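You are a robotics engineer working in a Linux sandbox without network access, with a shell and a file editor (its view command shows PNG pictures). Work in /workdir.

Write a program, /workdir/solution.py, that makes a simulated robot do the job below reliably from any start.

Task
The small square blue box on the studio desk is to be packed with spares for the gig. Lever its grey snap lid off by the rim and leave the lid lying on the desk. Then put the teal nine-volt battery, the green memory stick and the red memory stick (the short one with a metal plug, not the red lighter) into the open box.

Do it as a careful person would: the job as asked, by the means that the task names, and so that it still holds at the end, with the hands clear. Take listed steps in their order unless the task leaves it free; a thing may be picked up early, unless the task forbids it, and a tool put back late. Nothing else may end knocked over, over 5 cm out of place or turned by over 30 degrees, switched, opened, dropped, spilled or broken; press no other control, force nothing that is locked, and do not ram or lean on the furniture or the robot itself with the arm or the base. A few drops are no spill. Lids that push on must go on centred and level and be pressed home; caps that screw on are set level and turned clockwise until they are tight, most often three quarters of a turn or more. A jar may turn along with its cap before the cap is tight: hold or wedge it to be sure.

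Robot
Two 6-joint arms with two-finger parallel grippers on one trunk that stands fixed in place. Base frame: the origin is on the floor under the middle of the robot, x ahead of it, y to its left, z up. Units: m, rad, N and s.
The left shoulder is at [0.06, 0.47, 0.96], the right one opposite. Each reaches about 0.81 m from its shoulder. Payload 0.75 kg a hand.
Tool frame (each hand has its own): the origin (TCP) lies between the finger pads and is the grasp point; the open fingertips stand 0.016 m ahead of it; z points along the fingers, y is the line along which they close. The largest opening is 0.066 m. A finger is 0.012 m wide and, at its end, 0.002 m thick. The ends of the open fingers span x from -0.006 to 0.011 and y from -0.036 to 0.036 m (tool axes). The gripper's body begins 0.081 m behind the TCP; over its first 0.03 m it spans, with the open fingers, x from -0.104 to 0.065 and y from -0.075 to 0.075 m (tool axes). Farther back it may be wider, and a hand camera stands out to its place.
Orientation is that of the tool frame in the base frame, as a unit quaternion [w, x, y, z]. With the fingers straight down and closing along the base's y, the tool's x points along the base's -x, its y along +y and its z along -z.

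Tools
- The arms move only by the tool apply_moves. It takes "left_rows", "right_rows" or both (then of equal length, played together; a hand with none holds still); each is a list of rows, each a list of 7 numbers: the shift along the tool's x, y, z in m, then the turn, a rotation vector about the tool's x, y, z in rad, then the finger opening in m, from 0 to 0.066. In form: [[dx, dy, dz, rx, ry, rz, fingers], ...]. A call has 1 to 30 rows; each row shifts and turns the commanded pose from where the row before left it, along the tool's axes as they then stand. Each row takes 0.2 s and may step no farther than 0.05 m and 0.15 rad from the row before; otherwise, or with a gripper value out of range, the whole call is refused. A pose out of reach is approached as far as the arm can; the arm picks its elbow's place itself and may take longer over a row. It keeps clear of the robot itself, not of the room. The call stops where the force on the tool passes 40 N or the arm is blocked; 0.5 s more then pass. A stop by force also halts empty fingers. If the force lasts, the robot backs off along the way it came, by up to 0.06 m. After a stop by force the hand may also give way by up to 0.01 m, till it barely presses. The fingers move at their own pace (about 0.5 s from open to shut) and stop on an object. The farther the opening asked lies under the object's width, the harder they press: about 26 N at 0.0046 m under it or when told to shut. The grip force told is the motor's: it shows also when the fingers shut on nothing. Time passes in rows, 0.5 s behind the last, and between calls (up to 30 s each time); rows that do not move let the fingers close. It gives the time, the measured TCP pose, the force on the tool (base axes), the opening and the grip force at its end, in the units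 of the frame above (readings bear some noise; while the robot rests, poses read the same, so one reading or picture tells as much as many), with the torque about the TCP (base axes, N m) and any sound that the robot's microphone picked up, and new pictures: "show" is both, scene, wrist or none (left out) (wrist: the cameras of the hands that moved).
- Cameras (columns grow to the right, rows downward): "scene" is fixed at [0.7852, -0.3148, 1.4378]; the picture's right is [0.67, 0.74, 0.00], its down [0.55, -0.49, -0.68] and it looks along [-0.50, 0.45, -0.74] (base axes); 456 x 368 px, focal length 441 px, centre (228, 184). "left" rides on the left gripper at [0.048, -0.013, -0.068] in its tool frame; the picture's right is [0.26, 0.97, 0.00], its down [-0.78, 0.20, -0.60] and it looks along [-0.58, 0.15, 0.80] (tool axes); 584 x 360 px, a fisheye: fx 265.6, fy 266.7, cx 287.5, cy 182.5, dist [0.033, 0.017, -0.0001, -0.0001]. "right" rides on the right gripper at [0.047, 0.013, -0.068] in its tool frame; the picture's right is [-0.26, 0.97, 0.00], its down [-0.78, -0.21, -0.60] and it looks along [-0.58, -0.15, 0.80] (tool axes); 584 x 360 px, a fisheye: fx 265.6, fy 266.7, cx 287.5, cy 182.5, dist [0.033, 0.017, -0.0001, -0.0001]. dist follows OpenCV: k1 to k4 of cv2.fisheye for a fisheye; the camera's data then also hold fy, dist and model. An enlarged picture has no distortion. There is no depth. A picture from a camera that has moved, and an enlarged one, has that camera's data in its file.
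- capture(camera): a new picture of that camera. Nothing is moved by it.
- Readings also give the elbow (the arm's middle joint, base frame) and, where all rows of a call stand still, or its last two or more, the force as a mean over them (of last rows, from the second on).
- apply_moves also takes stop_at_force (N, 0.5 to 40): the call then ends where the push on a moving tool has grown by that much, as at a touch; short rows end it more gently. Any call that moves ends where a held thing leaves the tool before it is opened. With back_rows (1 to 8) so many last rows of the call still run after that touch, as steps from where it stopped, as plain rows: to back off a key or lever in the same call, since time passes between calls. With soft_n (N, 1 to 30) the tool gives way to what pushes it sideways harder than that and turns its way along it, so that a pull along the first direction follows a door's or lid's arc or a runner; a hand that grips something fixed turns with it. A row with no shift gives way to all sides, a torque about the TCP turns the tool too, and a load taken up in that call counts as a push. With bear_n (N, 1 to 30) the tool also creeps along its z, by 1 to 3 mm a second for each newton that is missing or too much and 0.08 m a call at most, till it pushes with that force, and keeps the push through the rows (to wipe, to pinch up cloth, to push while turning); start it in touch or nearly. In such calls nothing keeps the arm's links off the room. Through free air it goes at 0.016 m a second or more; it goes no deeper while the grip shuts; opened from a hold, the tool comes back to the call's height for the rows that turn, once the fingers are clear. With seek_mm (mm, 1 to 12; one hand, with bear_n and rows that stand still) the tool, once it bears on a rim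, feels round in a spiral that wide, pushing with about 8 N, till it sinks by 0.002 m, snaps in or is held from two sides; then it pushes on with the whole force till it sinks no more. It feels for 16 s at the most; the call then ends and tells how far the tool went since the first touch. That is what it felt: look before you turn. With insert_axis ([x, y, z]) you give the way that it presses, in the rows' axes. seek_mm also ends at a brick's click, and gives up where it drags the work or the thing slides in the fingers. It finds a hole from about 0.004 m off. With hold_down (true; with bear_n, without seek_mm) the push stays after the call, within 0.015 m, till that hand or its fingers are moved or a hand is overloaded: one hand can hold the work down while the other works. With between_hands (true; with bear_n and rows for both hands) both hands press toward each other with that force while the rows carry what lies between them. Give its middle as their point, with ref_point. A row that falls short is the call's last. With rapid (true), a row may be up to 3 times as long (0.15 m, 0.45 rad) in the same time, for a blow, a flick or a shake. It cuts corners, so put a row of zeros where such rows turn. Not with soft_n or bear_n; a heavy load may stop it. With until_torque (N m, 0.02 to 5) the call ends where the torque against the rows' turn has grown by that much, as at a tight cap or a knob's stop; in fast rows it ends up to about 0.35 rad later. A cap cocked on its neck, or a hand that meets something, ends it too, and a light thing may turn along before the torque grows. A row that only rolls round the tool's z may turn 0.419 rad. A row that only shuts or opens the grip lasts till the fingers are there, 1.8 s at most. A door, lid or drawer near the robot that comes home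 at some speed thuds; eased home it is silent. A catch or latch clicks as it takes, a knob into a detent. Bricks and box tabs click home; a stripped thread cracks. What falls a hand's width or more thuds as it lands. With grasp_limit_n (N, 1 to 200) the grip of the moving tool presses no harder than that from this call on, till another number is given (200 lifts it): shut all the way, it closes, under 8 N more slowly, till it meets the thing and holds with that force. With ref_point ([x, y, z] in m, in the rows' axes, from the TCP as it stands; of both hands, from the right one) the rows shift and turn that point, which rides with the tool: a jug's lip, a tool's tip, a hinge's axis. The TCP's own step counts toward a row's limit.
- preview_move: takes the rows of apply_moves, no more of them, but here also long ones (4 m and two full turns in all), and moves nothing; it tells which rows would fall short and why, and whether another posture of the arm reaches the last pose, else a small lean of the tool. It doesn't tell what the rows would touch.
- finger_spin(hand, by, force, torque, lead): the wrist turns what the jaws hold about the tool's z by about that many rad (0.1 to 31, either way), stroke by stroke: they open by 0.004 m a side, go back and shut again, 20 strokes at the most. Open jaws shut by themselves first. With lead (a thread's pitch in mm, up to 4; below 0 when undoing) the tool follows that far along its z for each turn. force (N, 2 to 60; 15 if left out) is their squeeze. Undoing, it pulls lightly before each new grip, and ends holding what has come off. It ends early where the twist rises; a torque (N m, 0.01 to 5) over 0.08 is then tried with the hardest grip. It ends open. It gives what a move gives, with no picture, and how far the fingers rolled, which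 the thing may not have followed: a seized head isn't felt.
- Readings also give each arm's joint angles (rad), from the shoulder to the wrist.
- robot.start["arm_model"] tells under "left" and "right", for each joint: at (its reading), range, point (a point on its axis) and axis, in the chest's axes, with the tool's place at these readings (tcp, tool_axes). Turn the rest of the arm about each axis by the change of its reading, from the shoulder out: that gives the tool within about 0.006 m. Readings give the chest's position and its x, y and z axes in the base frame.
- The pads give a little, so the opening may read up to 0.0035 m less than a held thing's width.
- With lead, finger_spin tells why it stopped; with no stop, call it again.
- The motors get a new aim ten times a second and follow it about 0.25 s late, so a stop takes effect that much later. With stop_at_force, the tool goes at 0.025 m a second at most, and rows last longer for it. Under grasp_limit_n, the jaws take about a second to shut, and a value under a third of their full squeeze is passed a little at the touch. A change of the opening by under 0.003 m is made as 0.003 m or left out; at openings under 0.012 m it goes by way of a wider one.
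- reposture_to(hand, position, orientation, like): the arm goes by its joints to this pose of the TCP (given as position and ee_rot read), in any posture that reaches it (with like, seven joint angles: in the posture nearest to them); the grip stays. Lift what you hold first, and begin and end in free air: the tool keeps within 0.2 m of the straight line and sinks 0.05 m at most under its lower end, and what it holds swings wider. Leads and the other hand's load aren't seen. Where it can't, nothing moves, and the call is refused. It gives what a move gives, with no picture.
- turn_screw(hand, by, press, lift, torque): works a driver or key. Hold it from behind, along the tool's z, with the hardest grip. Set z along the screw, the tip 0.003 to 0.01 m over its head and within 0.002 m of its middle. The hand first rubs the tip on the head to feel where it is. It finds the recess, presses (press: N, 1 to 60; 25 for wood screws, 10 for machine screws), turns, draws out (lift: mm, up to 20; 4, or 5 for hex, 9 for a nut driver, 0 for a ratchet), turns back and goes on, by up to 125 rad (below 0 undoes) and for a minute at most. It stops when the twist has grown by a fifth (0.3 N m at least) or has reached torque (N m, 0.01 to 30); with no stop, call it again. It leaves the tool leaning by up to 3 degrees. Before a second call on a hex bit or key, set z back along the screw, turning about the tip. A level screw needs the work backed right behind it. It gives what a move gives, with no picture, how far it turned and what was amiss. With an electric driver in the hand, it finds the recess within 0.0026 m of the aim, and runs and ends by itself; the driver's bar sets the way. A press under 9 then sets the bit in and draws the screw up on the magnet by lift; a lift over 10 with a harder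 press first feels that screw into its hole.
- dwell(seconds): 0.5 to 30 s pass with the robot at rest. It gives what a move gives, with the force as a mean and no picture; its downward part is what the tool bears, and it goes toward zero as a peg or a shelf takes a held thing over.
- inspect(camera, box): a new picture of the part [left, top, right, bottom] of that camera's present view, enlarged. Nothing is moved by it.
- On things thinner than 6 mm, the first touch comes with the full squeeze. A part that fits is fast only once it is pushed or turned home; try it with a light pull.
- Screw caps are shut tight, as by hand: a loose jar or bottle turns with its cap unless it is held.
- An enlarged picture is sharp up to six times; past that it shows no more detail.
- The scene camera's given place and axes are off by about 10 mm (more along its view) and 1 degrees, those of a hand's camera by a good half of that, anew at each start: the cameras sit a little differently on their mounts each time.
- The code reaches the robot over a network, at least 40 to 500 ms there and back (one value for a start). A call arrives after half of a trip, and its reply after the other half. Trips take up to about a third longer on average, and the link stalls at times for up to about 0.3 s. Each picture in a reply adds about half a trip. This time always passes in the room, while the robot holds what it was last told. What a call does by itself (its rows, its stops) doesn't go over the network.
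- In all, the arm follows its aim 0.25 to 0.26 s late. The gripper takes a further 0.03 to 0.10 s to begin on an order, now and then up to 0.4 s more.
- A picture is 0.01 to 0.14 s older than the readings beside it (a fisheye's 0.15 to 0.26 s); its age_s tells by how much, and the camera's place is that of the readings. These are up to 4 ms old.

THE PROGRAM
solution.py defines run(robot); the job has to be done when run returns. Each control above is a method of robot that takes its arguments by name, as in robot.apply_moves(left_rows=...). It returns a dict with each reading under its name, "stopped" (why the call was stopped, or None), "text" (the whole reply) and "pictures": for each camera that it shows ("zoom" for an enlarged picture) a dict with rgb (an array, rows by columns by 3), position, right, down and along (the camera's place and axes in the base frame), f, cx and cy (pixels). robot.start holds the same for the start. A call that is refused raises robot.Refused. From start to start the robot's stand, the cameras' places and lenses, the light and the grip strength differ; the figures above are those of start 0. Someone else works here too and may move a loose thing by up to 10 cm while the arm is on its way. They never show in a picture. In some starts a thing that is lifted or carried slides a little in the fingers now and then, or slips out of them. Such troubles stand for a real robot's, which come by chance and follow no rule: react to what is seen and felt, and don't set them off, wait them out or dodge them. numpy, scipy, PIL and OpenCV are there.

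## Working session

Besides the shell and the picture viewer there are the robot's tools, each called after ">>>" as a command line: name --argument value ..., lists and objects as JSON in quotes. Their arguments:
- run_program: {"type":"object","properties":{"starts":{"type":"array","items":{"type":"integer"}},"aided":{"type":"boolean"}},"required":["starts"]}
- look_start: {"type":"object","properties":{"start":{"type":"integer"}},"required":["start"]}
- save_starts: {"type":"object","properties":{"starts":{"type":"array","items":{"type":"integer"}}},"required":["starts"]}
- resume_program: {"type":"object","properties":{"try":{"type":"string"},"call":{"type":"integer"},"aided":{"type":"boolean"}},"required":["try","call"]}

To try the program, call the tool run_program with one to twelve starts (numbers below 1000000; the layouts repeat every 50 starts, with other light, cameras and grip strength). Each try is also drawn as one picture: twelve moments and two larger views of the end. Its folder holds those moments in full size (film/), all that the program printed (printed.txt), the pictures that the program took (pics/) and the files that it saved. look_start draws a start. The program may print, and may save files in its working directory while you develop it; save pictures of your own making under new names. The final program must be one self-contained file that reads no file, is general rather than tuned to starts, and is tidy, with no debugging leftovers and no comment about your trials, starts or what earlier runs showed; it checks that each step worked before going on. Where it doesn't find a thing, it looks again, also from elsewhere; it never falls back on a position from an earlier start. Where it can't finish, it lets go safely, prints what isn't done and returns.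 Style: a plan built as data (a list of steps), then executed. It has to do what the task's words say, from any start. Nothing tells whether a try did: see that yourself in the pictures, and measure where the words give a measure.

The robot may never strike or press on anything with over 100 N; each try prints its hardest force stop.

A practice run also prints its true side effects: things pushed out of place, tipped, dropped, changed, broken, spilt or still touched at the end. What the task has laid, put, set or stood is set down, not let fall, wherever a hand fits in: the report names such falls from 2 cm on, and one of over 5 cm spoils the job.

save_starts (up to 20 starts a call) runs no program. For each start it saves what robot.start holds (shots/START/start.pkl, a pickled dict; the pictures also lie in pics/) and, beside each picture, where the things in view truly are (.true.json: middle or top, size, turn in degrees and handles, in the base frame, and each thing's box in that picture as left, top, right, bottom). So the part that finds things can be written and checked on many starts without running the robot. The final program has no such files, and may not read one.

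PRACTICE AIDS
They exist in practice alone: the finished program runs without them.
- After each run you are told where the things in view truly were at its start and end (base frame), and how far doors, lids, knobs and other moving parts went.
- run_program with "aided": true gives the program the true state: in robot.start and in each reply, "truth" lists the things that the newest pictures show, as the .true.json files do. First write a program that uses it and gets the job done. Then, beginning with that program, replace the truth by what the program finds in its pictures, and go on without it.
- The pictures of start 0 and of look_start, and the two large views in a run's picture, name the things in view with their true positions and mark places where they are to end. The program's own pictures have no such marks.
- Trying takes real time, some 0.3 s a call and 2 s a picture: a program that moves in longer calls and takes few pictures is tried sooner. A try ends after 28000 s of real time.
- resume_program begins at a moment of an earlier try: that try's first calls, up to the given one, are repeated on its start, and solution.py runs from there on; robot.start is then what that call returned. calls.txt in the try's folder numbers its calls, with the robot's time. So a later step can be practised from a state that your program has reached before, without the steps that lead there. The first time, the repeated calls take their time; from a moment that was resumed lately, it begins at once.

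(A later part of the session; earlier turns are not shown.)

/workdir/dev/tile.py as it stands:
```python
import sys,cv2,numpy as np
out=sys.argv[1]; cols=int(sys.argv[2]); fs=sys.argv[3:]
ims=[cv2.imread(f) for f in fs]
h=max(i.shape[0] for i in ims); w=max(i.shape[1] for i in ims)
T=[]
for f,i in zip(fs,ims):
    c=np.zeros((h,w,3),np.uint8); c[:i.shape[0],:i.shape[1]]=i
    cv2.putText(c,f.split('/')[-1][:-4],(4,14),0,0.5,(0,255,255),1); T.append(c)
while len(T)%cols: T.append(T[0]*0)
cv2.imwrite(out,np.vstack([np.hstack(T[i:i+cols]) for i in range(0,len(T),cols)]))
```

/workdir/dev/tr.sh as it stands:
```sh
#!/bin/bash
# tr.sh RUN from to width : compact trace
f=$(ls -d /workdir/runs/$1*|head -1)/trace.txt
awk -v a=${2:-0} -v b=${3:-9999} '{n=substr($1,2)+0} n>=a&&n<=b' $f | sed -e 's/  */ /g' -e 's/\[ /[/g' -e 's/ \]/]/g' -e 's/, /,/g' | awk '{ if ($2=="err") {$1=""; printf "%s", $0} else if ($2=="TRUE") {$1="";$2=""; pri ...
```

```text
truly, parts that move: laptop lid turns from 0 (shut) to 103 (open) degrees: -0 at the start, -0 to -0 on the way, -0 at the end; kick fader slides from 0 (shut) to 80 (open) mm: -0 at the start, -0 to -0 on the way, -0 at the end; first f key turns from 0 (shut) to 4 (open) degrees: -0 at the start, -0 to -0 on the way, -0 at the end; snare fader slides from 0 (shut) to 80 (open) mm: -0 at the start, -0 to -0 on the way, -0 at the end; first f sharp key turns from 0 (shut) to 6 (open) degrees: -0 at the start, -0 to -0 on the way, -0 at the end; first g key turns from 0 (shut) to 4 (open) degrees: -0 at the start, -0 to -0 on the way, -0 at the end; first g sharp key turns from 0 (shut) to 6 (open) degrees: -0 at the start, -0 to -0 on the way, -0 at the end; first a key turns from 0 (shut) to 4 (open) degrees: -0 at the start,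 -0 to -0 on the way, -0 at the end
leave the lid lying on the desk: the lid is not seen lying flat on the desk
Done.

start 221: the program ran to its end; ended at 282 s after 152 calls; force stops 0; side effects: none; picture: runs/079_start221/film.png
truly, at the start (base frame, m): ear plug box middle [0.44, 0.13, 0.771], turned -90.0 degrees; nine volt battery middle [0.48, -0.09, 0.792], turned -90.0 degrees; memory stick middle [0.426, -0.03, 0.787], turned -90.0 degrees; memory stick middle [0.516, -0.02, 0.787], turned -90.0 degrees; ear plug box lid middle [0.44, 0.13, 0.803], turned -90.0 degrees; laptop lid middle [0.476, -0.141, 0.78], turned to -0.0 degrees (shut 0.0, open 103.0); laptop middle [0.483, -0.141, 0.761], turned -86.0 degrees; white adapter lead middle [0.515, 0.077, 0.759]; usb plug middle [0.516, 0.07, 0.754], turned 80.0 degrees; video adapter middle [0.57, 0.165, 0.755], turned 76.0 degrees; loose usb cable middle [0.61, 0.181, 0.755]; jack plug middle [0.572, 0.056, 0.754], turned 13.0 degrees; usb plug middle [0.627, 0.315, 0.754], turned -62.0 degrees; kick fader middle [0.414, -0.448, 0.815], slid to -0.0 (shut 0.0, open 0.08); red keyboard octave down button middle [0.575, -0.421, 0.88], slid to -0.0 (shut 0.0, open 0.002); first f key middle [0.464, -0.474, 0.856], turned to -0.0 degrees (shut 0.0, open 4.0)
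truly, at the end (base frame, m): ear plug box middle [0.44, 0.127, 0.771], turned -89.0 degrees; nine volt battery middle [0.44, 0.127, 0.762], turned -90.0 degrees; memory stick middle [0.439, 0.129, 0.783], turned -139.0 degrees; memory stick middle [0.44, 0.126, 0.775], turned -139.0 degrees; kick fader middle [0.414, -0.448, 0.815], slid to -0.0 (shut 0.0, open 0.08); ear plug box lid middle [0.45, 0.249, 0.761], turned -99.0 degrees; snare fader middle [0.414, -0.483, 0.815], slid to -0.0 (shut 0.0, open 0.08); hats fader middle [0.414, -0.517, 0.815], slid to -0.0 (shut 0.0, open 0.08); first a key middle [0.46, -0.52, 0.855], turned to -0.0 degrees (shut 0.0, open 4.0); laptop lid middle [0.476, -0.141, 0.78], turned to -0.0 degrees (shut 0.0, open 103.0); red keyboard octave down button middle [0.575, -0.421, 0.88], slid to -0.0 (shut 0.0, open 0.002); first b key middle [0.465, -0.544, 0.856], turned to -0.0 degrees (shut 0.0, open 4.0); bass fader middle [0.414, -0.552, 0.815], slid to -0.0 (shut 0.0, open 0.08); laptop middle [0.483, -0.141, 0.761], turned -86.0 degrees; second c key middle [0.465, -0.564, 0.856], turned to -0.0 degrees (shut 0.0, open 4.0); keys fader middle [0.414, -0.586, 0.815], slid to -0.0 (shut 0.0, open 0.08)
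truly, parts that move: laptop lid turns from 0 (shut) to 103 (open) degrees: -0 at the start, -0 to -0 on the way, -0 at the end; kick fader slides from 0 (shut) to 80 (open) mm: -0 at the start, -0 to -0 on the way, -0 at the end; red keyboard octave down button slides from 0 (shut) to 2 (open) mm: -0 at the start, -0 to -0 on the way, -0 at the end; first f key turns from 0 (shut) to 4 (open) degrees: -0 at the start, -0 to -0 on the way, -0 at the end; snare fader slides from 0 (shut) to 80 (open) mm: -0 at the start, -0 to -0 on the way, -0 at the end; first g key turns from 0 (shut) to 4 (open) degrees: -0 at the start, -0 to -0 on the way, -0 at the end; first f sharp key turns from 0 (shut) to 6 (open) degrees: -0 at the start, -0 to -0 on the way, -0 at the end; hats fader slides from 0 (shut) to 80 (open) mm: -0 at the start, -0 to -0 on the way, -0 at the end
Done.

start 222: the program ran to its end; ended at 191 s after 111 calls; force stops 0; side effects: none; picture: runs/079_start222/film.png
truly, at the start (base frame, m): ear plug box middle [0.44, 0.03, 0.771], turned -90.0 degrees; nine volt battery middle [0.48, -0.19, 0.792], turned -90.0 degrees; memory stick middle [0.426, -0.13, 0.787], turned -90.0 degrees; memory stick middle [0.516, -0.12, 0.787], turned -90.0 degrees; laptop lid middle [0.476, -0.241, 0.78], turned to -0.0 degrees (shut 0.0, open 103.0); ear plug box lid middle [0.44, 0.03, 0.803], turned -90.0 degrees; laptop middle [0.483, -0.241, 0.761], turned -86.0 degrees; white adapter lead middle [0.515, -0.023, 0.759]; usb plug middle [0.516, -0.03, 0.754], turned 80.0 degrees; jack plug middle [0.572, -0.044, 0.754], turned 13.0 degrees; usb plug middle [0.624, -0.069, 0.754], turned 38.0 degrees; video adapter middle [0.57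, 0.065, 0.755], turned 76.0 degrees
truly, at the end (base frame, m): ear plug box middle [0.438, 0.031, 0.771], turned -92.0 degrees; nine volt battery middle [0.446, 0.034, 0.762], turned -20.0 degrees; memory stick middle [0.44, 0.03, 0.783], turned -42.0 degrees; memory stick middle [0.442, 0.034, 0.775], turned -42.0 degrees; laptop lid middle [0.476, -0.241, 0.78], turned to -0.0 degrees (shut 0.0, open 103.0); laptop middle [0.483, -0.241, 0.761], turned -86.0 degrees; ear plug box lid middle [0.448, 0.163, 0.761], turned -91.0 degrees; first f key middle [0.464, -0.574, 0.856], turned to -0.0 degrees (shut 0.0, open 4.0); first f sharp key middle [0.484, -0.586, 0.865], turned to -0.0 degrees (shut 0.0, open 6.0); first g key middle [0.46, -0.598, 0.855], turned to -0.0 degrees (shut 0.0, open 4.0); red keyboard octave down button middle [0.575, -0.521, 0.88], slid to -0.0 (shut 0.0, open 0.002); first g sharp key middle [0.484, -0.609, 0.865], turned to -0.0 degrees (shut 0.0, open 6.0); red keyboard arp button middle [0.575, -0.551, 0.88], slid to -0.0 (shut 0.0, open 0.002); first a sharp key middle [0.484, -0.631, 0.865], turned to -0.0 degrees (shut 0.0, open 6.0); second c key middle [0.465, -0.664, 0.856], turned to -0.0 degrees (shut 0.0, open 4.0); white adapter lead middle [0.515, -0.023, 0.759]
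truly, parts that move: laptop lid turns from 0 (shut) to 103 (open) degrees: -0 at the start, -0 to -0 on the way, -0 at the end; red keyboard octave down button slides from 0 (shut) to 2 (open) mm: -0 at the start, -0 to -0 on the way, -0 at the end; hats fader slides from 0 (shut) to 80 (open) mm: -0 at the start, -0 to -0 on the way, -0 at the end; bass fader slides from 0 (shut) to 80 (open) mm: -0 at the start, -0 to -0 on the way, -0 at the end; keys fader slides from 0 (shut) to 80 (open) mm: -0 at the start, -0 to -0 on the way, -0 at the end; kick fader slides from 0 (shut) to 80 (open) mm: -0 at the start, -0 to -0 on the way, -0 at the end; first f key turns from 0 (shut) to 4 (open) degrees: -0 at the start, -0 to -0 on the way, -0 at the end; first f sharp key turns from 0 (shut) to 6 (open) degrees: -0 at the start, -0 to -0 on the way, -0 at the end
put the battery into the box: the battery has moved
put the battery into the box: the battery is not where it was
Done.

start 223: the program ran to its end; ended at 516 s after 298 calls; force stops 5, the hardest at 40 N; side effects: none; picture: runs/079_start223/film.png
truly, at the start (base frame, m): ear plug box middle [0.44, 0.08, 0.771], turned -90.0 degrees; nine volt battery middle [0.48, -0.14, 0.792], turned -90.0 degrees; memory stick middle [0.426, -0.08, 0.787], turned -90.0 degrees; memory stick middle [0.516, -0.07, 0.787], turned -90.0 degrees; ear plug box lid middle [0.44, 0.08, 0.803], turned -90.0 degrees; white adapter lead middle [0.515, 0.027, 0.759]; video adapter middle [0.57, 0.115, 0.755], turned 76.0 degrees; usb plug middle [0.516, 0.02, 0.754], turned 80.0 degrees; laptop lid middle [0.476, -0.191, 0.78], turned to -0.0 degrees (shut 0.0, open 103.0); loose usb cable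 middle [0.61, 0.131, 0.755]; laptop middle [0.483, -0.191, 0.761], turned -86.0 degrees; usb plug middle [0.627, 0.265, 0.754], turned -62.0 degrees; usb plug middle [0.624, -0.019, 0.754], turned 38.0 degrees; loose audio cable middle [0.702, 0.108, 0.763]; loose usb cable middle [0.703, 0.081, 0.758]
truly, at the end (base frame, m): ear plug box middle [0.434, 0.073, 0.771], turned -98.0 degrees; nine volt battery middle [0.431, 0.074, 0.762], turned -99.0 degrees; memory stick middle [0.435, 0.074, 0.775], turned -147.0 degrees; memory stick middle [0.373, -0.005, 0.754], turned -107.0 degrees; ear plug box lid middle [0.433, 0.205, 0.761], turned -105.0 degrees; laptop lid middle [0.476, -0.191, 0.78], turned to -0.0 degrees (shut 0.0, open 103.0); first f key middle [0.464, -0.524, 0.856], turned to -0.0 degrees (shut 0.0, open 4.0); snare fader middle [0.414, -0.533, 0.815], slid to -0.0 (shut 0.0, open 0.08); laptop middle [0.483, -0.191, 0.761], turned -86.0 degrees; first f sharp key middle [0.484, -0.536, 0.865], turned to -0.0 degrees (shut 0.0, open 6.0); hats fader middle [0.414, -0.567, 0.815], slid to -0.0 (shut 0.0, open 0.08); first g sharp key middle [0.484, -0.559, 0.865], turned to -0.0 degrees (shut 0.0, open 6.0); bass fader middle [0.414, -0.602, 0.815], slid to -0.0 (shut 0.0, open 0.08); red keyboard octave up button middle [0.576, -0.561, 0.88], slid to -0.0 (shut 0.0, open 0.002); keys fader middle [0.414, -0.636, 0.815], slid to -0.0 (shut 0.0, open 0.08); video adapter middle [0.57, 0.115, 0.755], turned 76.0 degrees
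truly, parts that move: laptop lid turns from 0 (shut) to 103 (open) degrees: -0 at the start, -0 to -0 on the way, -0 at the end; kick fader slides from 0 (shut) to 80 (open) mm: -0 at the start, -0 to -0 on the way, -0 at the end; snare fader slides from 0 (shut) to 80 (open) mm: -0 at the start, -0 to -0 on the way, -0 at the end; hats fader slides from 0 (shut) to 80 (open) mm: -0 at the start, -0 to -0 on the way, -0 at the end; bass fader slides from 0 (shut) to 80 (open) mm: -0 at the start, -0 to -0 on the way, -0 at the end; keys fader slides from 0 (shut) to 80 (open) mm: -0 at the start, -0 to -0 on the way, -0 at the end; guitar fader slides from 0 (shut) to 80 (open) mm: -0 at the start, -0 to -0 on the way, -0 at the end; first f key turns from 0 (shut) to 4 (open) degrees: -0 at the start, -0 to -0 on the way, -0 at the end
leave the lid lying on the desk: the lid is not seen lying flat on the desk
put the battery into the box: stopped in row 6 (left hand): the held thing left the tool; the commanded pose is now the measured one
put the battery into the box: stopped in row 3 (left hand): the force on the tool passed its limit at 40 N (the readings are from after the stop); the commanded pose is now the measured one
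put the battery into the box: stopped in row 7 (left hand): the held thing left the tool; the commanded pose is now the measured one
put the green memory stick into the box: the fingers missed the green memory stick
put the green memory stick into the box: stopped in row 3 (left hand): the force on the tool passed its limit at 40 N (the readings are from after the stop); the commanded pose is now the measured one
put the green memory stick into the box: the fingers missed the green memory stick
put the green memory stick into the box: stopped in row 2 (left hand): the force on the tool passed its limit at 40 N (the readings are from after the stop); the commanded pose is now the measured one
put the green memory stick into the box: the fingers do not get at the green memory stick
put the green memory stick into the box: stopped in row 3 (left hand): the force on the tool passed its limit at 40 N (the readings are from after the stop); the commanded pose is now the measured one
put the green memory stick into the box: the fingers do not get at the green memory stick
put the green memory stick into the box: the fingers missed the green memory stick
put the green memory stick into the box: stopped in row 2 (left hand): the force on the tool passed its limit at 40 N (the readings are from after the stop); the commanded pose is now the measured one
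Not done: put the green memory stick into the box

start 224: the program ran to its end; ended at 303 s after 176 calls; force stops 0; side effects: none; picture: runs/079_start224/film.png
truly, at the start (base frame, m): ear plug box middle [0.49, 0.08, 0.771], turned -90.0 degrees; nine volt battery middle [0.53, -0.14, 0.792], turned -90.0 degrees; memory stick middle [0.476, -0.08, 0.787], turned -90.0 degrees; memory stick middle [0.566, -0.07, 0.787], turned -90.0 degrees; ear plug box lid middle [0.49, 0.08, 0.803], turned -90.0 degrees; white adapter lead middle [0.565, 0.027, 0.759]; laptop lid middle [0.526, -0.191, 0.78], turned to -0.0 degrees (shut 0.0, open 103.0); usb plug middle [0.566, 0.02, 0.754], turned 80.0 degrees; video adapter middle [0.62, 0.115, 0.755], turned 76.0 degrees; laptop middle [0.533, -0.191, 0.761], turned -86.0 degrees; loose usb cable middle [0.66, 0.131, 0.755]; jack plug middle [0.622, 0.006, 0.754], turned 13.0 degrees
truly, at the end (base frame, m): ear plug box middle [0.49, 0.083, 0.771], turned -86.0 degrees; nine volt battery middle [0.492, 0.081, 0.762], turned -176.0 degrees; memory stick middle [0.492, 0.081, 0.783], turned -138.0 degrees; memory stick middle [0.489, 0.082, 0.775], turned -127.0 degrees; ear plug box lid middle [0.487, 0.214, 0.761], turned -92.0 degrees; laptop lid middle [0.526, -0.191, 0.78], turned to -0.0 degrees (shut 0.0, open 103.0); first f key middle [0.514, -0.524, 0.856], turned to -0.0 degrees (shut 0.0, open 4.0); laptop middle [0.533, -0.191, 0.761], turned -86.0 degrees; first g key middle [0.51, -0.548, 0.855], turned to -0.0 degrees (shut 0.0, open 4.0); first f sharp key middle [0.534, -0.536, 0.865], turned to -0.0 degrees (shut 0.0, open 6.0); first a key middle [0.51, -0.57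, 0.855], turned to -0.0 degrees (shut 0.0, open 4.0); first g sharp key middle [0.534, -0.559, 0.865], turned to -0.0 degrees (shut 0.0, open 6.0); bass fader middle [0.464, -0.602, 0.815], slid to -0.0 (shut 0.0, open 0.08); first a sharp key middle [0.534, -0.581, 0.865], turned to -0.0 degrees (shut 0.0, open 6.0); first b key middle [0.515, -0.594, 0.856], turned to -0.0 degrees (shut 0.0, open 4.0); second c key middle [0.515, -0.614, 0.856], turned to -0.0 degrees (shut 0.0, open 4.0)
truly, parts that move: laptop lid turns from 0 (shut) to 103 (open) degrees: -0 at the start, -0 to -0 on the way, -0 at the end; snare fader slides from 0 (shut) to 80 (open) mm: -0 at the start, -0 to -0 on the way, -0 at the end; first f key turns from 0 (shut) to 4 (open) degrees: -0 at the start, -0 to -0 on the way, -0 at the end; first g key turns from 0 (shut) to 4 (open) degrees: -0 at the start, -0 to -0 on the way, -0 at the end; first f sharp key turns from 0 (shut) to 6 (open) degrees: -0 at the start, -0 to -0 on the way, -0 at the end; hats fader slides from 0 (shut) to 80 (open) mm: -0 at the start, -0 to -0 on the way, -0 at the end; first a key turns from 0 (shut) to 4 (open) degrees: -0 at the start, -0 to -0 on the way, -0 at the end; first g sharp key turns from 0 (shut) to 6 (open) degrees: -0 at the start, -0 to -0 on the way, -0 at the end
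put the battery into the box: stopped in row 6 (left hand): the held thing left the tool; the commanded pose is now the measured one
Done.

start 226: the program ran to its end; ended at 180 s after 102 calls; force stops 0; side effects: none; picture: runs/079_start226/film.png
truly, at the start (base frame, m): ear plug box middle [0.39, 0.08, 0.771], turned -90.0 degrees; nine volt battery middle [0.43, -0.14, 0.792], turned -90.0 degrees; memory stick middle [0.376, -0.08, 0.787], turned -90.0 degrees; memory stick middle [0.466, -0.07, 0.787], turned -90.0 degrees; ear plug box lid middle [0.39, 0.08, 0.803], turned -90.0 degrees; laptop lid middle [0.426, -0.191, 0.78], turned to -0.0 degrees (shut 0.0, open 103.0); white adapter lead middle [0.465, 0.027, 0.759]; video adapter middle [0.52, 0.115, 0.755], turned 76.0 degrees; usb plug middle [0.466, 0.02, 0.754], turned 80.0 degrees; laptop middle [0.433, -0.191, 0.761], turned -86.0 degrees; loose usb cable middle [0.56, 0.131, 0.755]; jack plug middle [0.522, 0.006, 0.754], turned 13.0 degrees; usb plug middle [0.577, 0.265, 0.754], turned -62.0 degrees
truly, at the end (base frame, m): ear plug box middle [0.391, 0.076, 0.771], turned -89.0 degrees; nine volt battery middle [0.393, 0.069, 0.762], turned -2.0 degrees; memory stick middle [0.391, 0.076, 0.783], turned -40.0 degrees; memory stick middle [0.395, 0.078, 0.775], turned -41.0 degrees; laptop lid middle [0.426, -0.191, 0.78], turned to -0.0 degrees (shut 0.0, open 103.0); ear plug box lid middle [0.391, 0.201, 0.761], turned -90.0 degrees; kick fader middle [0.364, -0.498, 0.815], slid to -0.0 (shut 0.0, open 0.08); laptop middle [0.433, -0.191, 0.761], turned -86.0 degrees; first f key middle [0.414, -0.524, 0.856], turned to -0.0 degrees (shut 0.0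, open 4.0); snare fader middle [0.364, -0.533, 0.815], slid to -0.0 (shut 0.0, open 0.08); first f sharp key middle [0.434, -0.536, 0.865], turned to -0.0 degrees (shut 0.0, open 6.0); first g key middle [0.41, -0.548, 0.855], turned to -0.0 degrees (shut 0.0, open 4.0); first g sharp key middle [0.434, -0.559, 0.865], turned to -0.0 degrees (shut 0.0, open 6.0); first a key middle [0.41, -0.57, 0.855], turned to -0.0 degrees (shut 0.0, open 4.0); hats fader middle [0.364, -0.567, 0.815], slid to -0.0 (shut 0.0, open 0.08); first a sharp key middle [0.434, -0.581, 0.865], turned to -0.0 degrees (shut 0.0, open 6.0)
truly, parts that move: laptop lid turns from 0 (shut) to 103 (open) degrees: -0 at the start, -0 to -0 on the way, -0 at the end; kick fader slides from 0 (shut) to 80 (open) mm: -0 at the start, -0 to -0 on the way, -0 at the end; first f key turns from 0 (shut) to 4 (open) degrees: -0 at the start, -0 to -0 on the way, -0 at the end; snare fader slides from 0 (shut) to 80 (open) mm: -0 at the start, -0 to -0 on the way, -0 at the end; first f sharp key turns from 0 (shut) to 6 (open) degrees: -0 at the start, -0 to -0 on the way, -0 at the end; first g key turns from 0 (shut) to 4 (open) degrees: -0 at the start, -0 to -0 on the way, -0 at the end; first g sharp key turns from 0 (shut) to 6 (open) degrees: -0 at the start, -0 to -0 on the way, -0 at the end; first a key turns from 0 (shut) to 4 (open) degrees: -0 at the start, -0 to -0 on the way, -0 at the end
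put the red memory stick into the box: the red memory stick has moved
Done.
```

```bash
cd /workdir && grep " mount" runs/079_start223/trace.txt; grep -n "== " runs/079_start223/trace.txt | awk '{printf "%s %s %s %s; ", $1,$3,$4,$5}' | sed 's/[0-9]*:\[/[/g'; echo; dev/tr.sh 079_start223 40 85 150 | grep -v wide
```

```text
[3]    mount [ 2.9 -0.2 -4.1] 0.85
[3]    mount [-1.8 -0.5 -6.1] 0.86
[3] survey  ; [9] close_in  ; [13] spring_snap  ; [23] slide_lid  ; [24] lever_up  ; [29] lay_lid  ; [35] survey  ; [40] recover  ; [41] pass_over battery ; [41] survey  ; [43] pick right battery; [55] let_go right ; [57] pick left battery; [69] recover  ; [71] look_into_box left battery; [78] pick left battery; [84] recover  ; [85] pick left battery; [93] recover  ; [95] look_into_box left battery; [102] pick left battery; [111] lower_into_box left battery; [115] let_go left ; [117] look_into_box left battery; [119] pass_over green memory; [119] survey  ; [122] pick right green; [135] let_go right ; [137] pick left green; [145] ease_off left ; [152] recover  ; [154] look_into_box left green; [161] pick left green; [167] recover  ; [168] pass_over green memory; [168] survey  ; [170] pick left green; [176] ease_off left ; [178] recover  ; [180] look_into_box left green; [187] pick left green; [193] recover  ; [194] pick left green; [200] recover  ; [201] pass_over green memory; [201] survey  ; [203] pick left green; [208] recover  ; [209] pick left green; [215] recover  ; [216] pick left green; [222] ease_off left ; [230] recover  ; [232] look_into_box left green; [251] pass_over green memory; [251] survey  ; [254] pick left green; [259] recover  ; [260] pass_over red memory; [260] survey  ; [262] pick right red; [274] let_go right ; [276] pick left red; [286] lower_into_box left red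; [292] let_go left ; [294] look_into_box left red; 

[40] l 373,139,955 lag 3,3,-10 w60.5 f0 F21 err 0,2,0
 v040_025 OPEN_BOX near e0.87 c0.88 s1.00 at 444,90,746 yaw-4 lean0 d 3,3,1
 v040_026 LID near e0.31 c1.00 s1.00 at 454,218,744 yaw-11 lean1 d 1,30,-14
[40] == recover
[41] l 374,143,952 lag 0,1,-10 w60.5 f0 F21 err 0,3,-1
 v041_028 OPEN_BOX near e0.89 c0.88 s1.00 at 444,88,744 yaw-3 lean0 d 1,-2,-1
[41] == pass_over battery
[41] == survey
[42] l 379,120,952 lag 2,4,3 w60.5 f0 F20 err 3,1,1
 v042_030 OPEN_BOX near e0.95 c0.92 s1.00 at 442,88,744 yaw-3 lean0 d -2,-1,1
 v043_031 OPEN_BOX near e0.85 c0.94 s1.00 at 445,71,743 yaw-8 lean2 d 2,-16,-1
[43] == pick right battery Grip(angle=0,pitch=82)
[44] l 302,302,986 lag 5,-0,-1 w60.5 f0 F12 err 3,2,0
[45] r 489,-126,905 lag -3,-1,2 w47.9 f0 F26 err -2,2,1
 v045_033 BATTERY near e1.00 c0.67 s1.00 at 484,-134,780 yaw-0 lean1 d -22,-8,6
[46] r 476,-135,860 lag 2,1,8 w47.9 f0 F9 err 0,-1,-1
 v046_034 BATTERY near e1.00 c0.45 s1.00 at 481,-136,782 yaw-1 lean1 d -2,-2,2
[47] r 479,-135,833 lag 1,5,9 w47.9 f0 F9 err 1,2,2
 v047_035 BATTERY near e1.00 c0.48 s1.00 at 481,-137,782 yaw-1 lean2 d 0,-0,1
[48] r 480,-137,816 lag 0,4,7 w47.9 f0 F8 err -0,-0,-1
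 v048_036 BATTERY near e0.97 c0.63 s1.00 at 481,-138,783 yaw-1 lean1 d -0,-1,1
[49] r 480,-138,805 lag -1,4,8 w47.9 f0 F5 err -1,-0,-0
 v050_037 BATTERY near e0.99 c0.80 s1.00 at 481,-138,783 yaw-1 lean1 d -0,-0,0
[51] r 480,-138,804 lag -1,4,7 w24.8 f33 F13
  T  battery [481,-141,817] y-90 t0
[52] r 481,-138,830 lag -7,-3,-19 w24.8 f33 F10 err 1,-1,1
  T  battery [372,13,816] y-90 t2
[53] r 371,17,832 lag 1,-0,5 w24.8 f33 F30 err 1,2,4
 v053_038 BATTERY hand e0.98 c0.85 s0.95 at 372,17,808 yaw0 lean2 d 0,0,-3
 v053_039 OPEN_BOX near e1.00 c0.80 s0.21 at 438,79,752 yaw-9 lean0 d -5,-9,8
  T  battery [370,13,772] y-90 t1
[54] r 369,16,788 lag 0,3,8 w24.8 f33 F9 err -0,1,2
  T  battery [369,12,759] y-89 t2
[55] r 368,16,775 lag -2,1,9 w24.8 f33 F26 err -1,-0,4
[55] == let_go right
  T  battery [370,12,758] y-89 t0
[56] r 369,16,770 lag -1,2,4 w32.9 f0 F18
  T  battery [369,11,758] y-89 t0
[57] r 371,18,838 lag -4,-4,-22 w32.9 f0 F8 err 2,2,2
[57] == pick left battery Grip(angle=0,pitch=88)
[58] r 373,19,877 lag -3,-3,-23 w32.9 f0 F8 err 1,1,0
[59] r 302,-301,988 lag 3,0,-1 w32.9 f0 F14 err 2,-1,2
[60] l 368,17,879 lag 1,4,4 w48.6 f0 F28 err 0,1,2
 v060_040 BATTERY near e0.98 c0.97 s1.00 at 368,23,746 yaw5 lean1 d -2,7,1
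 v060_041 OPEN_BOX near e0.92 c0.87 s0.57 at 431,91,744 yaw-4 lean3 d -11,4,0
[61] l 369,27,826 lag 2,-0,7 w48.6 f0 F9 err 1,4,-2
 v061_042 BATTERY near e1.00 c0.91 s1.00 at 370,25,745 yaw5 lean3 d 2,2,-1
 v061_043 OPEN_BOX near e0.83 c0.77 s0.50 at 433,94,743 yaw-3 lean3 d 2,2,-1
[62] l 373,25,796 lag 2,-4,9 w48.6 f0 F5 err 1,-0,1
 v062_044 BATTERY near e1.00 c0.87 s1.00 at 373,24,746 yaw6 lean3 d 2,-1,1
[63] l 374,25,778 lag 0,-2,7 w48.6 f0 F9 err -0,1,-1
 v063_045 BATTERY near e1.00 c0.86 s1.00 at 374,24,747 yaw6 lean3 d 1,-0,1
[64] l 378,21,770 lag -1,-1,4 w48.6 f0 F24
[65] l 380,21,770 lag -1,1,-14 w48.6 f0 F25
[66] l 378,21,771 lag -0,3,-16 w48.6 f0 F26 err 2,-3,3
 v067_046 BATTERY near e1.00 c0.87 s1.00 at 374,24,747 yaw6 lean3 d -0,-0,0
  T  battery [369,8,759] y-89 t0
[68] l 378,21,771 lag -0,3,-16 w24.8 f33 F24
[69] HEARD None stopped in row 6 (left hand): the held thing left the tool; the commanded pose is now the measured one
  T  battery [369,-4,758] y-78 t0
[69] STOP stopped in row 6 (left hand): the held thing left the tool; the commanded pose is now the measured one
[69] l 381,14,832 lag 0,0,0 w0.0 f26 F10
[69] == recover
[70] l 381,14,832 lag 0,-0,0 w0.0 f26 F8
[71] l 381,13,880 lag -3,3,-19 w0.0 f26 F8 err 0,-1,3
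[71] == look_into_box left battery
[72] l 422,102,848 lag -4,-0,-12 w61.9 f0 F26 err -2,-0,3
 v072_047 OPEN_BOX near e0.96 c0.83 s0.99 at 436,86,746 yaw-3 lean4 d 2,-8,3
 v072_048 BATTERY inbox e0.30 c0.24 s0.91 at 441,44,743 yaw-12 lean2 d -0,-39,-9
 v072_049 BATTERY_ON_EDGE inbox e0.32 c0.33 s1.00 at 446,44,744 yaw170 lean7 d 5,-39,-7
[73] l 453,131,848 lag -2,-1,6 w61.9 f0 F24 err 1,0,4
 v073_050 OPEN_BOX near e0.92 c0.67 s0.69 at 443,78,749 yaw-4 lean1 d 2,-4,1
 v073_051 BATTERY inbox e0.56 c0.15 s0.91 at 465,87,773 yaw89 lean23 d 20,7,20
 v073_052 BATTERY_ON_EDGE inbox e0.67 c0.15 s0.71 at 462,103,777 yaw88 lean5 d 18,23,25
[74] l 397,78,847 lag 1,3,6 w61.9 f0 F25 err 1,3,3
 v074_053 OPEN_BOX near e0.95 c0.94 s0.85 at 441,85,749 yaw-4 lean1 d -4,5,1
 v074_054 BATTERY inbox e0.28 c0.46 s0.88 at 439,53,747 yaw173 lean2 d -1,-32,-6
 v074_055 BATTERY_ON_EDGE inbox e0.25 c0.56 s0.95 at 446,47,738 yaw168 lean1 d 6,-38,-14
[75] l 395,78,881 lag -3,5,-17 w61.9 f0 F9 err -2,-0,4
[76] l 298,302,989 lag 1,-2,-2 w61.9 f0 F15 err -2,2,1
[78] r 307,3,944 lag 1,-3,1 w59.8 f0 F25 err 1,-1,-1
[78] == pick left battery Grip(angle=180,pitch=88)
[79] r 300,-300,985 lag 1,1,-4 w59.8 f0 F14 err -0,0,-3
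[80] l 365,8,885 lag -1,3,7 w47.9 f0 F29 err -2,3,5
 v080_061 BATTERY near e1.00 c0.96 s1.00 at 368,10,746 yaw-164 lean1 d -1,5,-2
 v080_062 OPEN_BOX near e0.87 c0.86 s0.57 at 430,93,745 yaw-4 lean4 d -10,8,-4
[81] l 366,14,829 lag -0,-2,11 w47.9 f0 F9 err -1,4,1
 v081_063 BATTERY near e1.00 c0.89 s1.00 at 371,11,746 yaw-163 lean3 d 3,1,-0
 v081_064 OPEN_BOX near e0.91 c0.83 s0.67 at 433,95,744 yaw-4 lean3 d 4,2,-1
[82] l 375,7,798 lag -1,-3,5 w47.9 f0 F26 err 3,-5,3
 v082_065 BATTERY near e1.00 c0.85 s1.00 at 373,9,746 yaw-163 lean2 d 1,-2,0
[83] l 373,12,776 lag -1,-4,5 w47.9 f0 F5 err -2,3,-4
 v083_066 BATTERY near e1.00 c0.84 s1.00 at 374,10,745 yaw-163 lean3 d 1,1,-1
[84] HEARD None stopped in row 3 (left hand): the force on the tool passed its limit at 40 N (the readings are from after the stop); the commanded pos
[84] STOP stopped in row 3 (left hand): the force on the tool passed its limit at 40 N (the readings are from after the stop); the commanded pose is n
[84] l 374,12,773 lag 0,0,0 w46.5 f0 F8
[84] == recover
[85] l 375,10,880 lag -2,2,-20 w47.9 f0 F10 err 1,-2,2
[85] == pick left battery Grip(angle=180,pitch=88)
```

```bash
cd /workdir && dev/tr.sh 079_start223 133 260 130 | grep -v -e wide -e inbox -e OPEN_BOX | sed -e 's/stopped in row//' -e 's/(left hand): //' | grep -v HEARD | cut -c1-100
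```

```text
  T  stick [358,-4,765] y-110 t8
[133] r 358,-1,780 lag -2,2,3 w16.8 f33 F6 err -5,-2,-3
  T  stick [362,-3,756] y-110 t7
[134] r 362,0,771 lag -3,-1,5 w16.8 f32 F23 err -0,-0,2
  T  stick [365,0,755] y-110 t7
[135] r 364,2,770 lag 1,5,16 w16.8 f33 F17 err 2,2,8
[135] == let_go right
  T  stick [365,0,754] y-110 t0
[136] r 364,3,770 lag 1,5,16 w24.8 f0 F6
  T  stick [363,-4,754] y-110 t0
[137] r 365,5,834 lag -5,-4,-25 w24.8 f0 F10 err 1,2,-3
[137] == pick left green memory stick Grip(angle=0,pitch=88)
[138] r 366,6,878 lag -3,-3,-25 w24.8 f0 F10 err 2,1,1
[139] r 299,-297,986 lag -0,3,-4 w24.8 f0 F15 err -1,3,-1
[140] l 362,1,881 lag 1,-3,3 w39.9 f0 F29 err 0,-3,1
 v140_111 GREEN_STICK near e0.90 c0.96 s1.00 at 364,10,740 yaw-16 lean1 d 0,7,-12
[141] l 366,9,817 lag 3,-7,7 w39.9 f0 F9 err 2,-1,-1
 v141_113 GREEN_STICK near e0.81 c0.96 s1.00 at 368,10,742 yaw-15 lean5 d 4,-0,2
[142] l 369,9,788 lag -0,-5,7 w39.9 f0 F6 err -1,-0,-0
 v142_115 GREEN_STICK near e0.89 c0.92 s1.00 at 368,9,745 yaw-16 lean2 d -1,-1,4
[143] l 371,6,777 lag -2,-1,4 w39.9 f0 F24 err 1,-2,2
 v143_116 GREEN_STICK near e0.91 c0.94 s1.00 at 369,8,746 yaw-16 lean2 d 1,-1,0
[144] l 372,5,777 lag -0,-4,17 w38.5 f0 F21 err 2,-3,13
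 v145_117 GREEN_STICK near e0.91 c0.94 s1.00 at 369,8,746 yaw-16 lean2 d 0,0,0
[145] == ease_off left
[146] l 372,5,777 lag -0,0,-2 w39.5 f0 F17
[147] l 371,6,776 lag -1,2,-7 w39.9 f0 F15
[148] l 371,7,776 lag -2,3,-11 w39.9 f0 F7
[149] l 370,8,776 lag -3,4,-15 w39.9 f0 F14
[150] l 369,10,776 lag -3,5,-19 w39.9 f0 F16
[151] l 369,10,780 lag -3,5,-20 w39.9 f0 F17
[152] l 369,10,780 lag -4,5,-19 w0.0 f26 F18
[152] == recover
[153] l 368,10,778 lag -1,0,-2 w0.0 f26 F2
[154] l 366,13,877 lag -5,6,-23 w0.0 f26 F9 err -2,3,0
[154] == look_into_box left green memory stick
[155] l 419,105,845 lag -4,3,-16 w61.9 f0 F27 err -4,4,-1
[156] l 449,131,846 lag -3,1,1 w61.9 f0 F24 err -2,1,0
[157] l 393,75,844 lag -0,2,1 w61.9 f0 F26 err -0,2,-3
[158] l 393,76,877 lag -3,4,-22 w61.9 f0 F8 err -1,1,-1
[159] l 297,301,984 lag 0,-3,-6 w61.9 f0 F15 err -3,1,-3
[161] r 293,-8,950 lag -3,-1,-1 w59.8 f0 F24 err -3,1,-2
[161] == pick left green memory stick Grip(angle=0,pitch=88)
[162] r 299,-300,985 lag -0,2,-4 w59.8 f0 F14 err -1,-0,-3
[163] l 368,10,860 lag -2,4,1 w30.1 f0 F27 err -1,4,1
 v163_126 GREEN_STICK near e0.94 c0.96 s1.00 at 365,8,741 yaw-16 lean5 d -6,2,8
[164] l 362,12,814 lag 1,-1,6 w30.1 f0 F10 err -3,4,-4
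 v164_128 GREEN_STICK near e0.94 c0.96 s1.00 at 367,10,744 yaw-15 lean2 d 1,2,3
[165] l 371,6,791 lag 0,-1,5 w30.1 f0 F24 err 3,-3,3
 v165_130 GREEN_STICK near e0.88 c0.92 s1.00 at 368,8,745 yaw-16 lean2 d 1,-1,1
[166] l 368,11,772 lag 2,-2,8 w30.1 f0 F8 err -2,3,-2
 v166_131 GREEN_STICK near e0.90 c0.95 s1.00 at 369,9,745 yaw-16 lean2 d 1,0,0
[167] STOP  3 the force on the tool passed its limit at 40 N (the readings are from after the stop);
[167] l 372,7,765 lag 0,0,0 w29.4 f0 F3
[167] == recover
[168] l 371,6,881 lag -3,3,-19 w30.1 f0 F10 err -1,-1,3
[168] == pass_over green memory stick
[168] == survey
[169] l 358,122,955 lag -3,-3,-6 w59.8 f0 F21 err -4,1,3
[170] == pick left green memory stick Grip(angle=270,pitch=90)
[171] l 368,5,874 lag -0,1,6 w64.0 f0 F32 err -0,-1,4
 v171_135 GREEN_STICK near e0.90 c0.95 s1.00 at 364,4,741 yaw-16 lean1 d -5,-4,-4
[172] l 361,4,814 lag 3,-1,8 w64.0 f0 F8 err -2,3,-1
 v172_137 GREEN_STICK near e0.93 c0.95 s1.00 at 367,7,746 yaw-16 lean2 d 2,3,5
[173] l 366,5,786 lag 2,-4,5 w64.0 f0 F15 err 0,0,-2
 v173_139 GREEN_STICK near e0.93 c0.83 s1.00 at 367,6,747 yaw-15 lean4 d 0,-1,1
[174] l 368,4,771 lag 2,-2,6 w64.0 f0 F22 err 1,0,-1
 v174_140 GREEN_STICK near e0.90 c0.86 s1.00 at 367,5,746 yaw-15 lean5 d 0,-1,-0
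[175] l 368,3,769 lag 5,-1,16 w62.6 f0 F29 err 2,0,8
 v176_141 GREEN_STICK near e0.90 c0.87 s1.00 at 367,5,747 yaw-15 lean5 d -0,-0,0
[176] == ease_off left
[177] l 369,2,772 lag 1,-1,1 w64.0 f0 F24
  T  stick [373,-5,754] y-107 t0
[178] l 370,1,773 lag 1,-2,2 w0.0 f26 F7
[178] == recover
[179] l 371,-2,778 lag 1,-3,5 w0.0 f26 F20
[180] l 374,-7,881 lag -1,0,-19 w0.0 f25 F10 err 3,-5,5
[180] == look_into_box left green memory stick
[181] l 431,97,850 lag -1,-4,-12 w61.9 f0 F28 err 0,-4,6
[182] l 464,125,850 lag -0,-4,7 w61.9 f0 F26 err 4,-4,5
[183] l 406,70,848 lag 2,-2,8 w61.9 f0 F22 err 3,-2,3
[184] l 408,66,883 lag -1,1,-15 w61.9 f0 F10 err 3,-4,5
[185] l 301,296,991 lag 2,-5,1 w61.9 f0 F15 err 1,-4,3
[187] r 300,-13,949 lag -1,-4,-1 w59.8 f0 F24 err -2,-2,-3
[187] == pick left green memory stick Grip(angle=0,pitch=88)
[188] r 298,-299,985 lag 1,4,-4 w59.8 f0 F15 err -2,1,-3
[189] l 382,4,866 lag 2,-1,10 w30.1 f0 F31 err 3,-1,9
 v189_150 GREEN_STICK near e0.88 c0.96 s1.00 at 374,7,741 yaw-13 lean3 d -6,2,9
[190] l 376,4,820 lag 4,-4,12 w30.1 f0 F9 err 2,-3,5
 v190_152 GREEN_STICK near e0.94 c0.92 s1.00 at 375,9,743 yaw-12 lean2 d 1,2,2
[191] l 374,9,785 lag 0,-5,9 w30.1 f0 F9 err -3,0,-1
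 v191_154 GREEN_STICK near e0.92 c0.87 s1.00 at 378,8,745 yaw-12 lean2 d 3,-1,2
[192] l 380,8,771 lag 0,-1,5 w30.1 f0 F26 err 0,1,-0
 v192_155 GREEN_STICK near e0.91 c0.90 s1.00 at 379,6,746 yaw-13 lean3 d 1,-1,1
[193] STOP  2 the force on the tool passed its limit at 40 N (the readings are from after the stop);
[193] l 382,6,767 lag 0,0,0 w29.0 f0 F5
[193] == recover
[194] l 384,4,881 lag -1,2,-20 w30.1 f0 F10 err 2,-2,3
[194] == pick left green memory stick Grip(angle=0,pitch=88)
[195] l 378,5,874 lag 1,0,-14 w30.1 f0 F33 err -0,-2,4
 v195_156 GREEN_STICK near e0.96 c0.96 s1.00 at 372,9,740 yaw-13 lean2 d -8,3,-6
[196] l 371,8,817 lag 2,-3,11 w30.1 f0 F10 err -1,-1,3
 v196_158 GREEN_STICK near e0.92 c0.96 s1.00 at 376,9,743 yaw-12 lean1 d 4,0,3
[197] l 376,12,783 lag -1,-0,3 w30.1 f0 F25 err -1,3,-2
 v197_160 GREEN_STICK near e0.91 c0.94 s1.00 at 378,7,746 yaw-13 lean3 d 2,-2,3
[198] l 383,2,776 lag -0,-3,6 w29.7 f0 F26 err 3,-4,4
 v198_161 GREEN_STICK near e0.89 c0.95 s1.00 at 378,7,746 yaw-13 lean2 d -0,-0,0
[199] l 384,2,776 lag 3,-7,22 w28.7 f0 F20 err 3,-4,15
 v200_162 GREEN_STICK near e0.89 c0.95 s1.00 at 379,7,746 yaw-13 lean2 d 0,0,-0
[200] == recover
[201] l 389,-4,880 lag -1,-0,-21 w30.1 f0 F10 err 5,-6,3
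[201] == pass_over green memory stick
[201] == survey
[202] l 362,121,953 lag -0,-4,-9 w60.2 f0 F21 err -0,-1,1
[203] == pick left green memory stick Grip(angle=270,pitch=88)
[204] l 381,6,874 lag 2,-2,6 w64.0 f0 F32 err 2,-3,4
 v204_166 GREEN_STICK near e0.73 c0.96 s1.00 at 376,4,744 yaw-13 lean2 d -3,-3,-2
[205] l 374,6,815 lag 2,-2,6 w64.0 f0 F8 err -1,3,-3
 v205_168 GREEN_STICK near e0.94 c0.92 s1.00 at 377,4,746 yaw-13 lean2 d 1,0,3
[206] l 378,-1,791 lag 1,-2,4 w64.0 f0 F26 err 2,-4,3
 v206_170 GREEN_STICK near e0.93 c0.86 s1.00 at 377,4,746 yaw-12 lean3 d -0,-1,0
[207] l 374,5,770 lag 1,-3,6 w64.0 f0 F6 err -3,3,-3
 v207_171 GREEN_STICK near e0.87 c0.84 s1.00 at 377,4,745 yaw-12 lean5 d 0,0,-1
[208] STOP  3 the force on the tool passed its limit at 40 N (the readings are from after the stop);
[208] l 376,3,766 lag 0,0,0 w63.7 f0 F3
[208] == recover
[209] l 377,0,881 lag -2,2,-19 w64.0 f0 F11 err 1,-2,4
[209] == pick left green memory stick Grip(angle=0,pitch=88)
[210] l 376,2,867 lag 1,1,-1 w30.1 f0 F1 err 1,-2,-2
 v210_172 GREEN_STICK near e0.92 c0.96 s1.00 at 379,8,742 yaw-13 lean0 d 2,3,-3
[211] l 379,7,821 lag 1,-4,11 w30.1 f0 F7 err -0,-1,5
 v211_174 GREEN_STICK near e0.92 c0.95 s1.00 at 380,7,744 yaw-12 lean3 d 1,-1,2
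[212] l 380,8,784 lag -1,-0,3 w30.1 f0 F27 err -2,2,-2
 v212_176 GREEN_STICK near e0.89 c0.91 s1.00 at 379,6,747 yaw-13 lean0 d -1,-1,3
[213] l 384,2,776 lag 1,-1,5 w29.0 f0 F38 err 3,-4,4
 v213_177 GREEN_STICK near e0.90 c0.93 s1.00 at 379,5,747 yaw-13 lean0 d -0,-0,0
[214] l 385,1,776 lag 5,-6,23 w28.3 f0 F25 err 3,-4,15
 v215_178 GREEN_STICK near e0.90 c0.92 s1.00 at 379,5,747 yaw-13 lean0 d 0,0,-0
[215] == recover
[216] l 388,-4,880 lag 0,1,-20 w30.1 f0 F10 err 4,-5,4
[216] == pick left green memory stick Grip(angle=0,pitch=88)
[217] l 379,4,874 lag 3,-1,-17 w30.1 f0 F33 err 1,-2,3
 v217_179 GREEN_STICK near e0.92 c0.96 s1.00 at 377,8,742 yaw-13 lean0 d -2,3,-5
[218] l 379,6,818 lag 3,-6,10 w30.1 f0 F9 err 2,-2,2
 v218_181 GREEN_STICK near e0.90 c0.95 s1.00 at 380,7,744 yaw-13 lean3 d 3,-1,2
[219] l 381,8,785 lag -1,-1,4 w30.1 f0 F16 err -1,1,-1
 v219_183 GREEN_STICK near e0.89 c0.92 s1.00 at 379,6,746 yaw-13 lean0 d -1,-1,3
[220] l 382,4,773 lag 1,-2,4 w29.7 f0 F12 err 1,-2,1
 v220_184 GREEN_STICK near e0.91 c0.93 s1.00 at 379,6,747 yaw-13 lean0 d -0,0,1
[221] l 384,5,770 lag 5,-6,17 w29.0 f0 F16 err 3,-0,9
 v222_185 GREEN_STICK near e0.91 c0.92 s1.00 at 380,6,746 yaw-13 lean0 d 0,0,-0
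[222] == ease_off left
[223] l 385,5,770 lag 0,0,-2 w29.4 f0 F15
[224] l 385,6,769 lag 0,1,-7 w29.7 f0 F24
[225] l 385,6,769 lag 0,1,-11 w30.1 f0 F13
[226] l 384,7,769 lag -0,2,-15 w30.1 f0 F24
[227] l 383,8,769 lag -1,3,-19 w30.1 f0 F16
[228] l 382,10,770 lag -2,5,-22 w30.1 f0 F11
[229] l 382,9,775 lag -2,4,-21 w30.1 f0 F14
[230] l 382,10,776 lag -3,5,-20 w0.0 f25 F7
[230] == recover
[231] l 382,9,774 lag 0,-1,-2 w0.0 f25 F17
[232] l 381,11,878 lag -3,4,-22 w0.0 f25 F11 err -2,2,2
[232] == look_into_box left green memory stick
[233] l 423,101,848 lag -3,1,-17 w61.9 f0 F14 err -3,2,-1
[234] l 453,127,850 lag -3,-1,1 w61.9 f0 F25 err -1,-0,1
[235] l 397,71,848 lag 0,0,2 w61.9 f0 F24 err 0,1,-2
[236] l 396,72,878 lag -3,4,-22 w61.9 f0 F9 err -1,0,0
[237] l 300,302,986 lag 3,-2,-5 w61.9 f0 F16 err 0,2,-2
[239] r 452,-91,941 lag -2,-3,-2 w59.8 f0 F23 err -2,-1,-4
[240] r 300,-302,986 lag 2,2,-3 w59.8 f0 F15 err -0,-2,-2
[241] l 453,93,947 lag -1,3,3 w59.2 f0 F25 err -1,3,2
[242] l 302,304,982 lag 4,-1,-7 w59.2 f0 F15 err 2,4,-6
[243] r 370,-90,950 lag -1,-2,0 w59.8 f0 F20 err -2,-0,-2
[244] r 300,-301,985 lag 2,1,-4 w59.8 f0 F15 err -0,-1,-3
[245] l 371,93,952 lag -1,4,1 w59.2 f0 F20 err -1,3,1
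[246] l 300,304,982 lag 3,0,-7 w59.2 f0 F14 err 0,4,-6
[247] r 499,-90,924 lag -1,-1,-0 w59.8 f0 F24 err -2,0,-2
[248] r 303,-301,987 lag 2,1,-2 w59.8 f0 F15 err 3,-1,-1
[249] l 500,90,929 lag -1,2,2 w59.2 f0 F25 err -1,-0,2
[250] l 300,304,983 lag 2,-1,-6 w59.2 f0 F16 err 0,4,-5
[251] r 291,-90,948 lag 1,-2,-2 w59.8 f0 F18 err -0,-0,-4
[251] == pass_over green memory stick
[251] == survey
[252] r 299,-302,984 lag 1,0,-5 w59.8 f0 F15 err -1,-2,-3
[253] l 367,116,952 lag -2,4,1 w59.2 f0 F19 err -1,2,1
[254] == pick left green memory stick Grip(angle=270,pitch=90)
[255] l 387,11,850 lag 2,1,3 w64.0 f0 F33 err 1,0,-0
 v255_203 GREEN_STICK near e0.89 c0.95 s1.00 at 376,4,745 yaw-13 lean2 d -11,-9,19
[256] l 374,3,818 lag 3,-2,8 w64.0 f0 F10 err -2,2,-1
 v256_205 GREEN_STICK near e0.94 c0.91 s1.00 at 376,5,746 yaw-12 lean2 d -0,2,1
[257] l 376,1,789 lag 3,-6,8 w64.0 f0 F9 err 1,-2,1
 v257_207 GREEN_STICK near e0.93 c0.80 s1.00 at 377,5,746 yaw-12 lean3 d 0,-1,0
[258] l 375,4,770 lag 3,-4,7 w64.0 f0 F10 err -1,1,-2
 v258_208 GREEN_STICK near e0.90 c0.79 s1.00 at 377,4,746 yaw-12 lean5 d 0,-1,-1
[259] STOP  2 the force on the tool passed its limit at 40 N (the readings are from after the stop);
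[259] l 375,3,765 lag 0,0,0 w63.3 f0 F7
[259] == recover
[260] l 378,1,881 lag -0,2,-19 w64.0 f0 F9 err 3,-2,5
[260] == pass_over red memory stick
[260] == survey
```

```bash
cd /workdir && R=runs/079_start223; python3 dev/tile.py viz/t.jpg 3 $R/v140_111*.jpg $R/v145_117*.jpg $R/v166_131*.jpg $R/v200_162*.jpg $R/v222_185*.jpg $R/bare122.png; ls $R/bare*
```

```text
runs/079_start223/bare009.png
runs/079_start223/bare039.png
runs/079_start223/bare043.png
runs/079_start223/bare122.png
runs/079_start223/bare170.png
runs/079_start223/bare203.png
runs/079_start223/bare254.png
runs/079_start223/bare262.png
```

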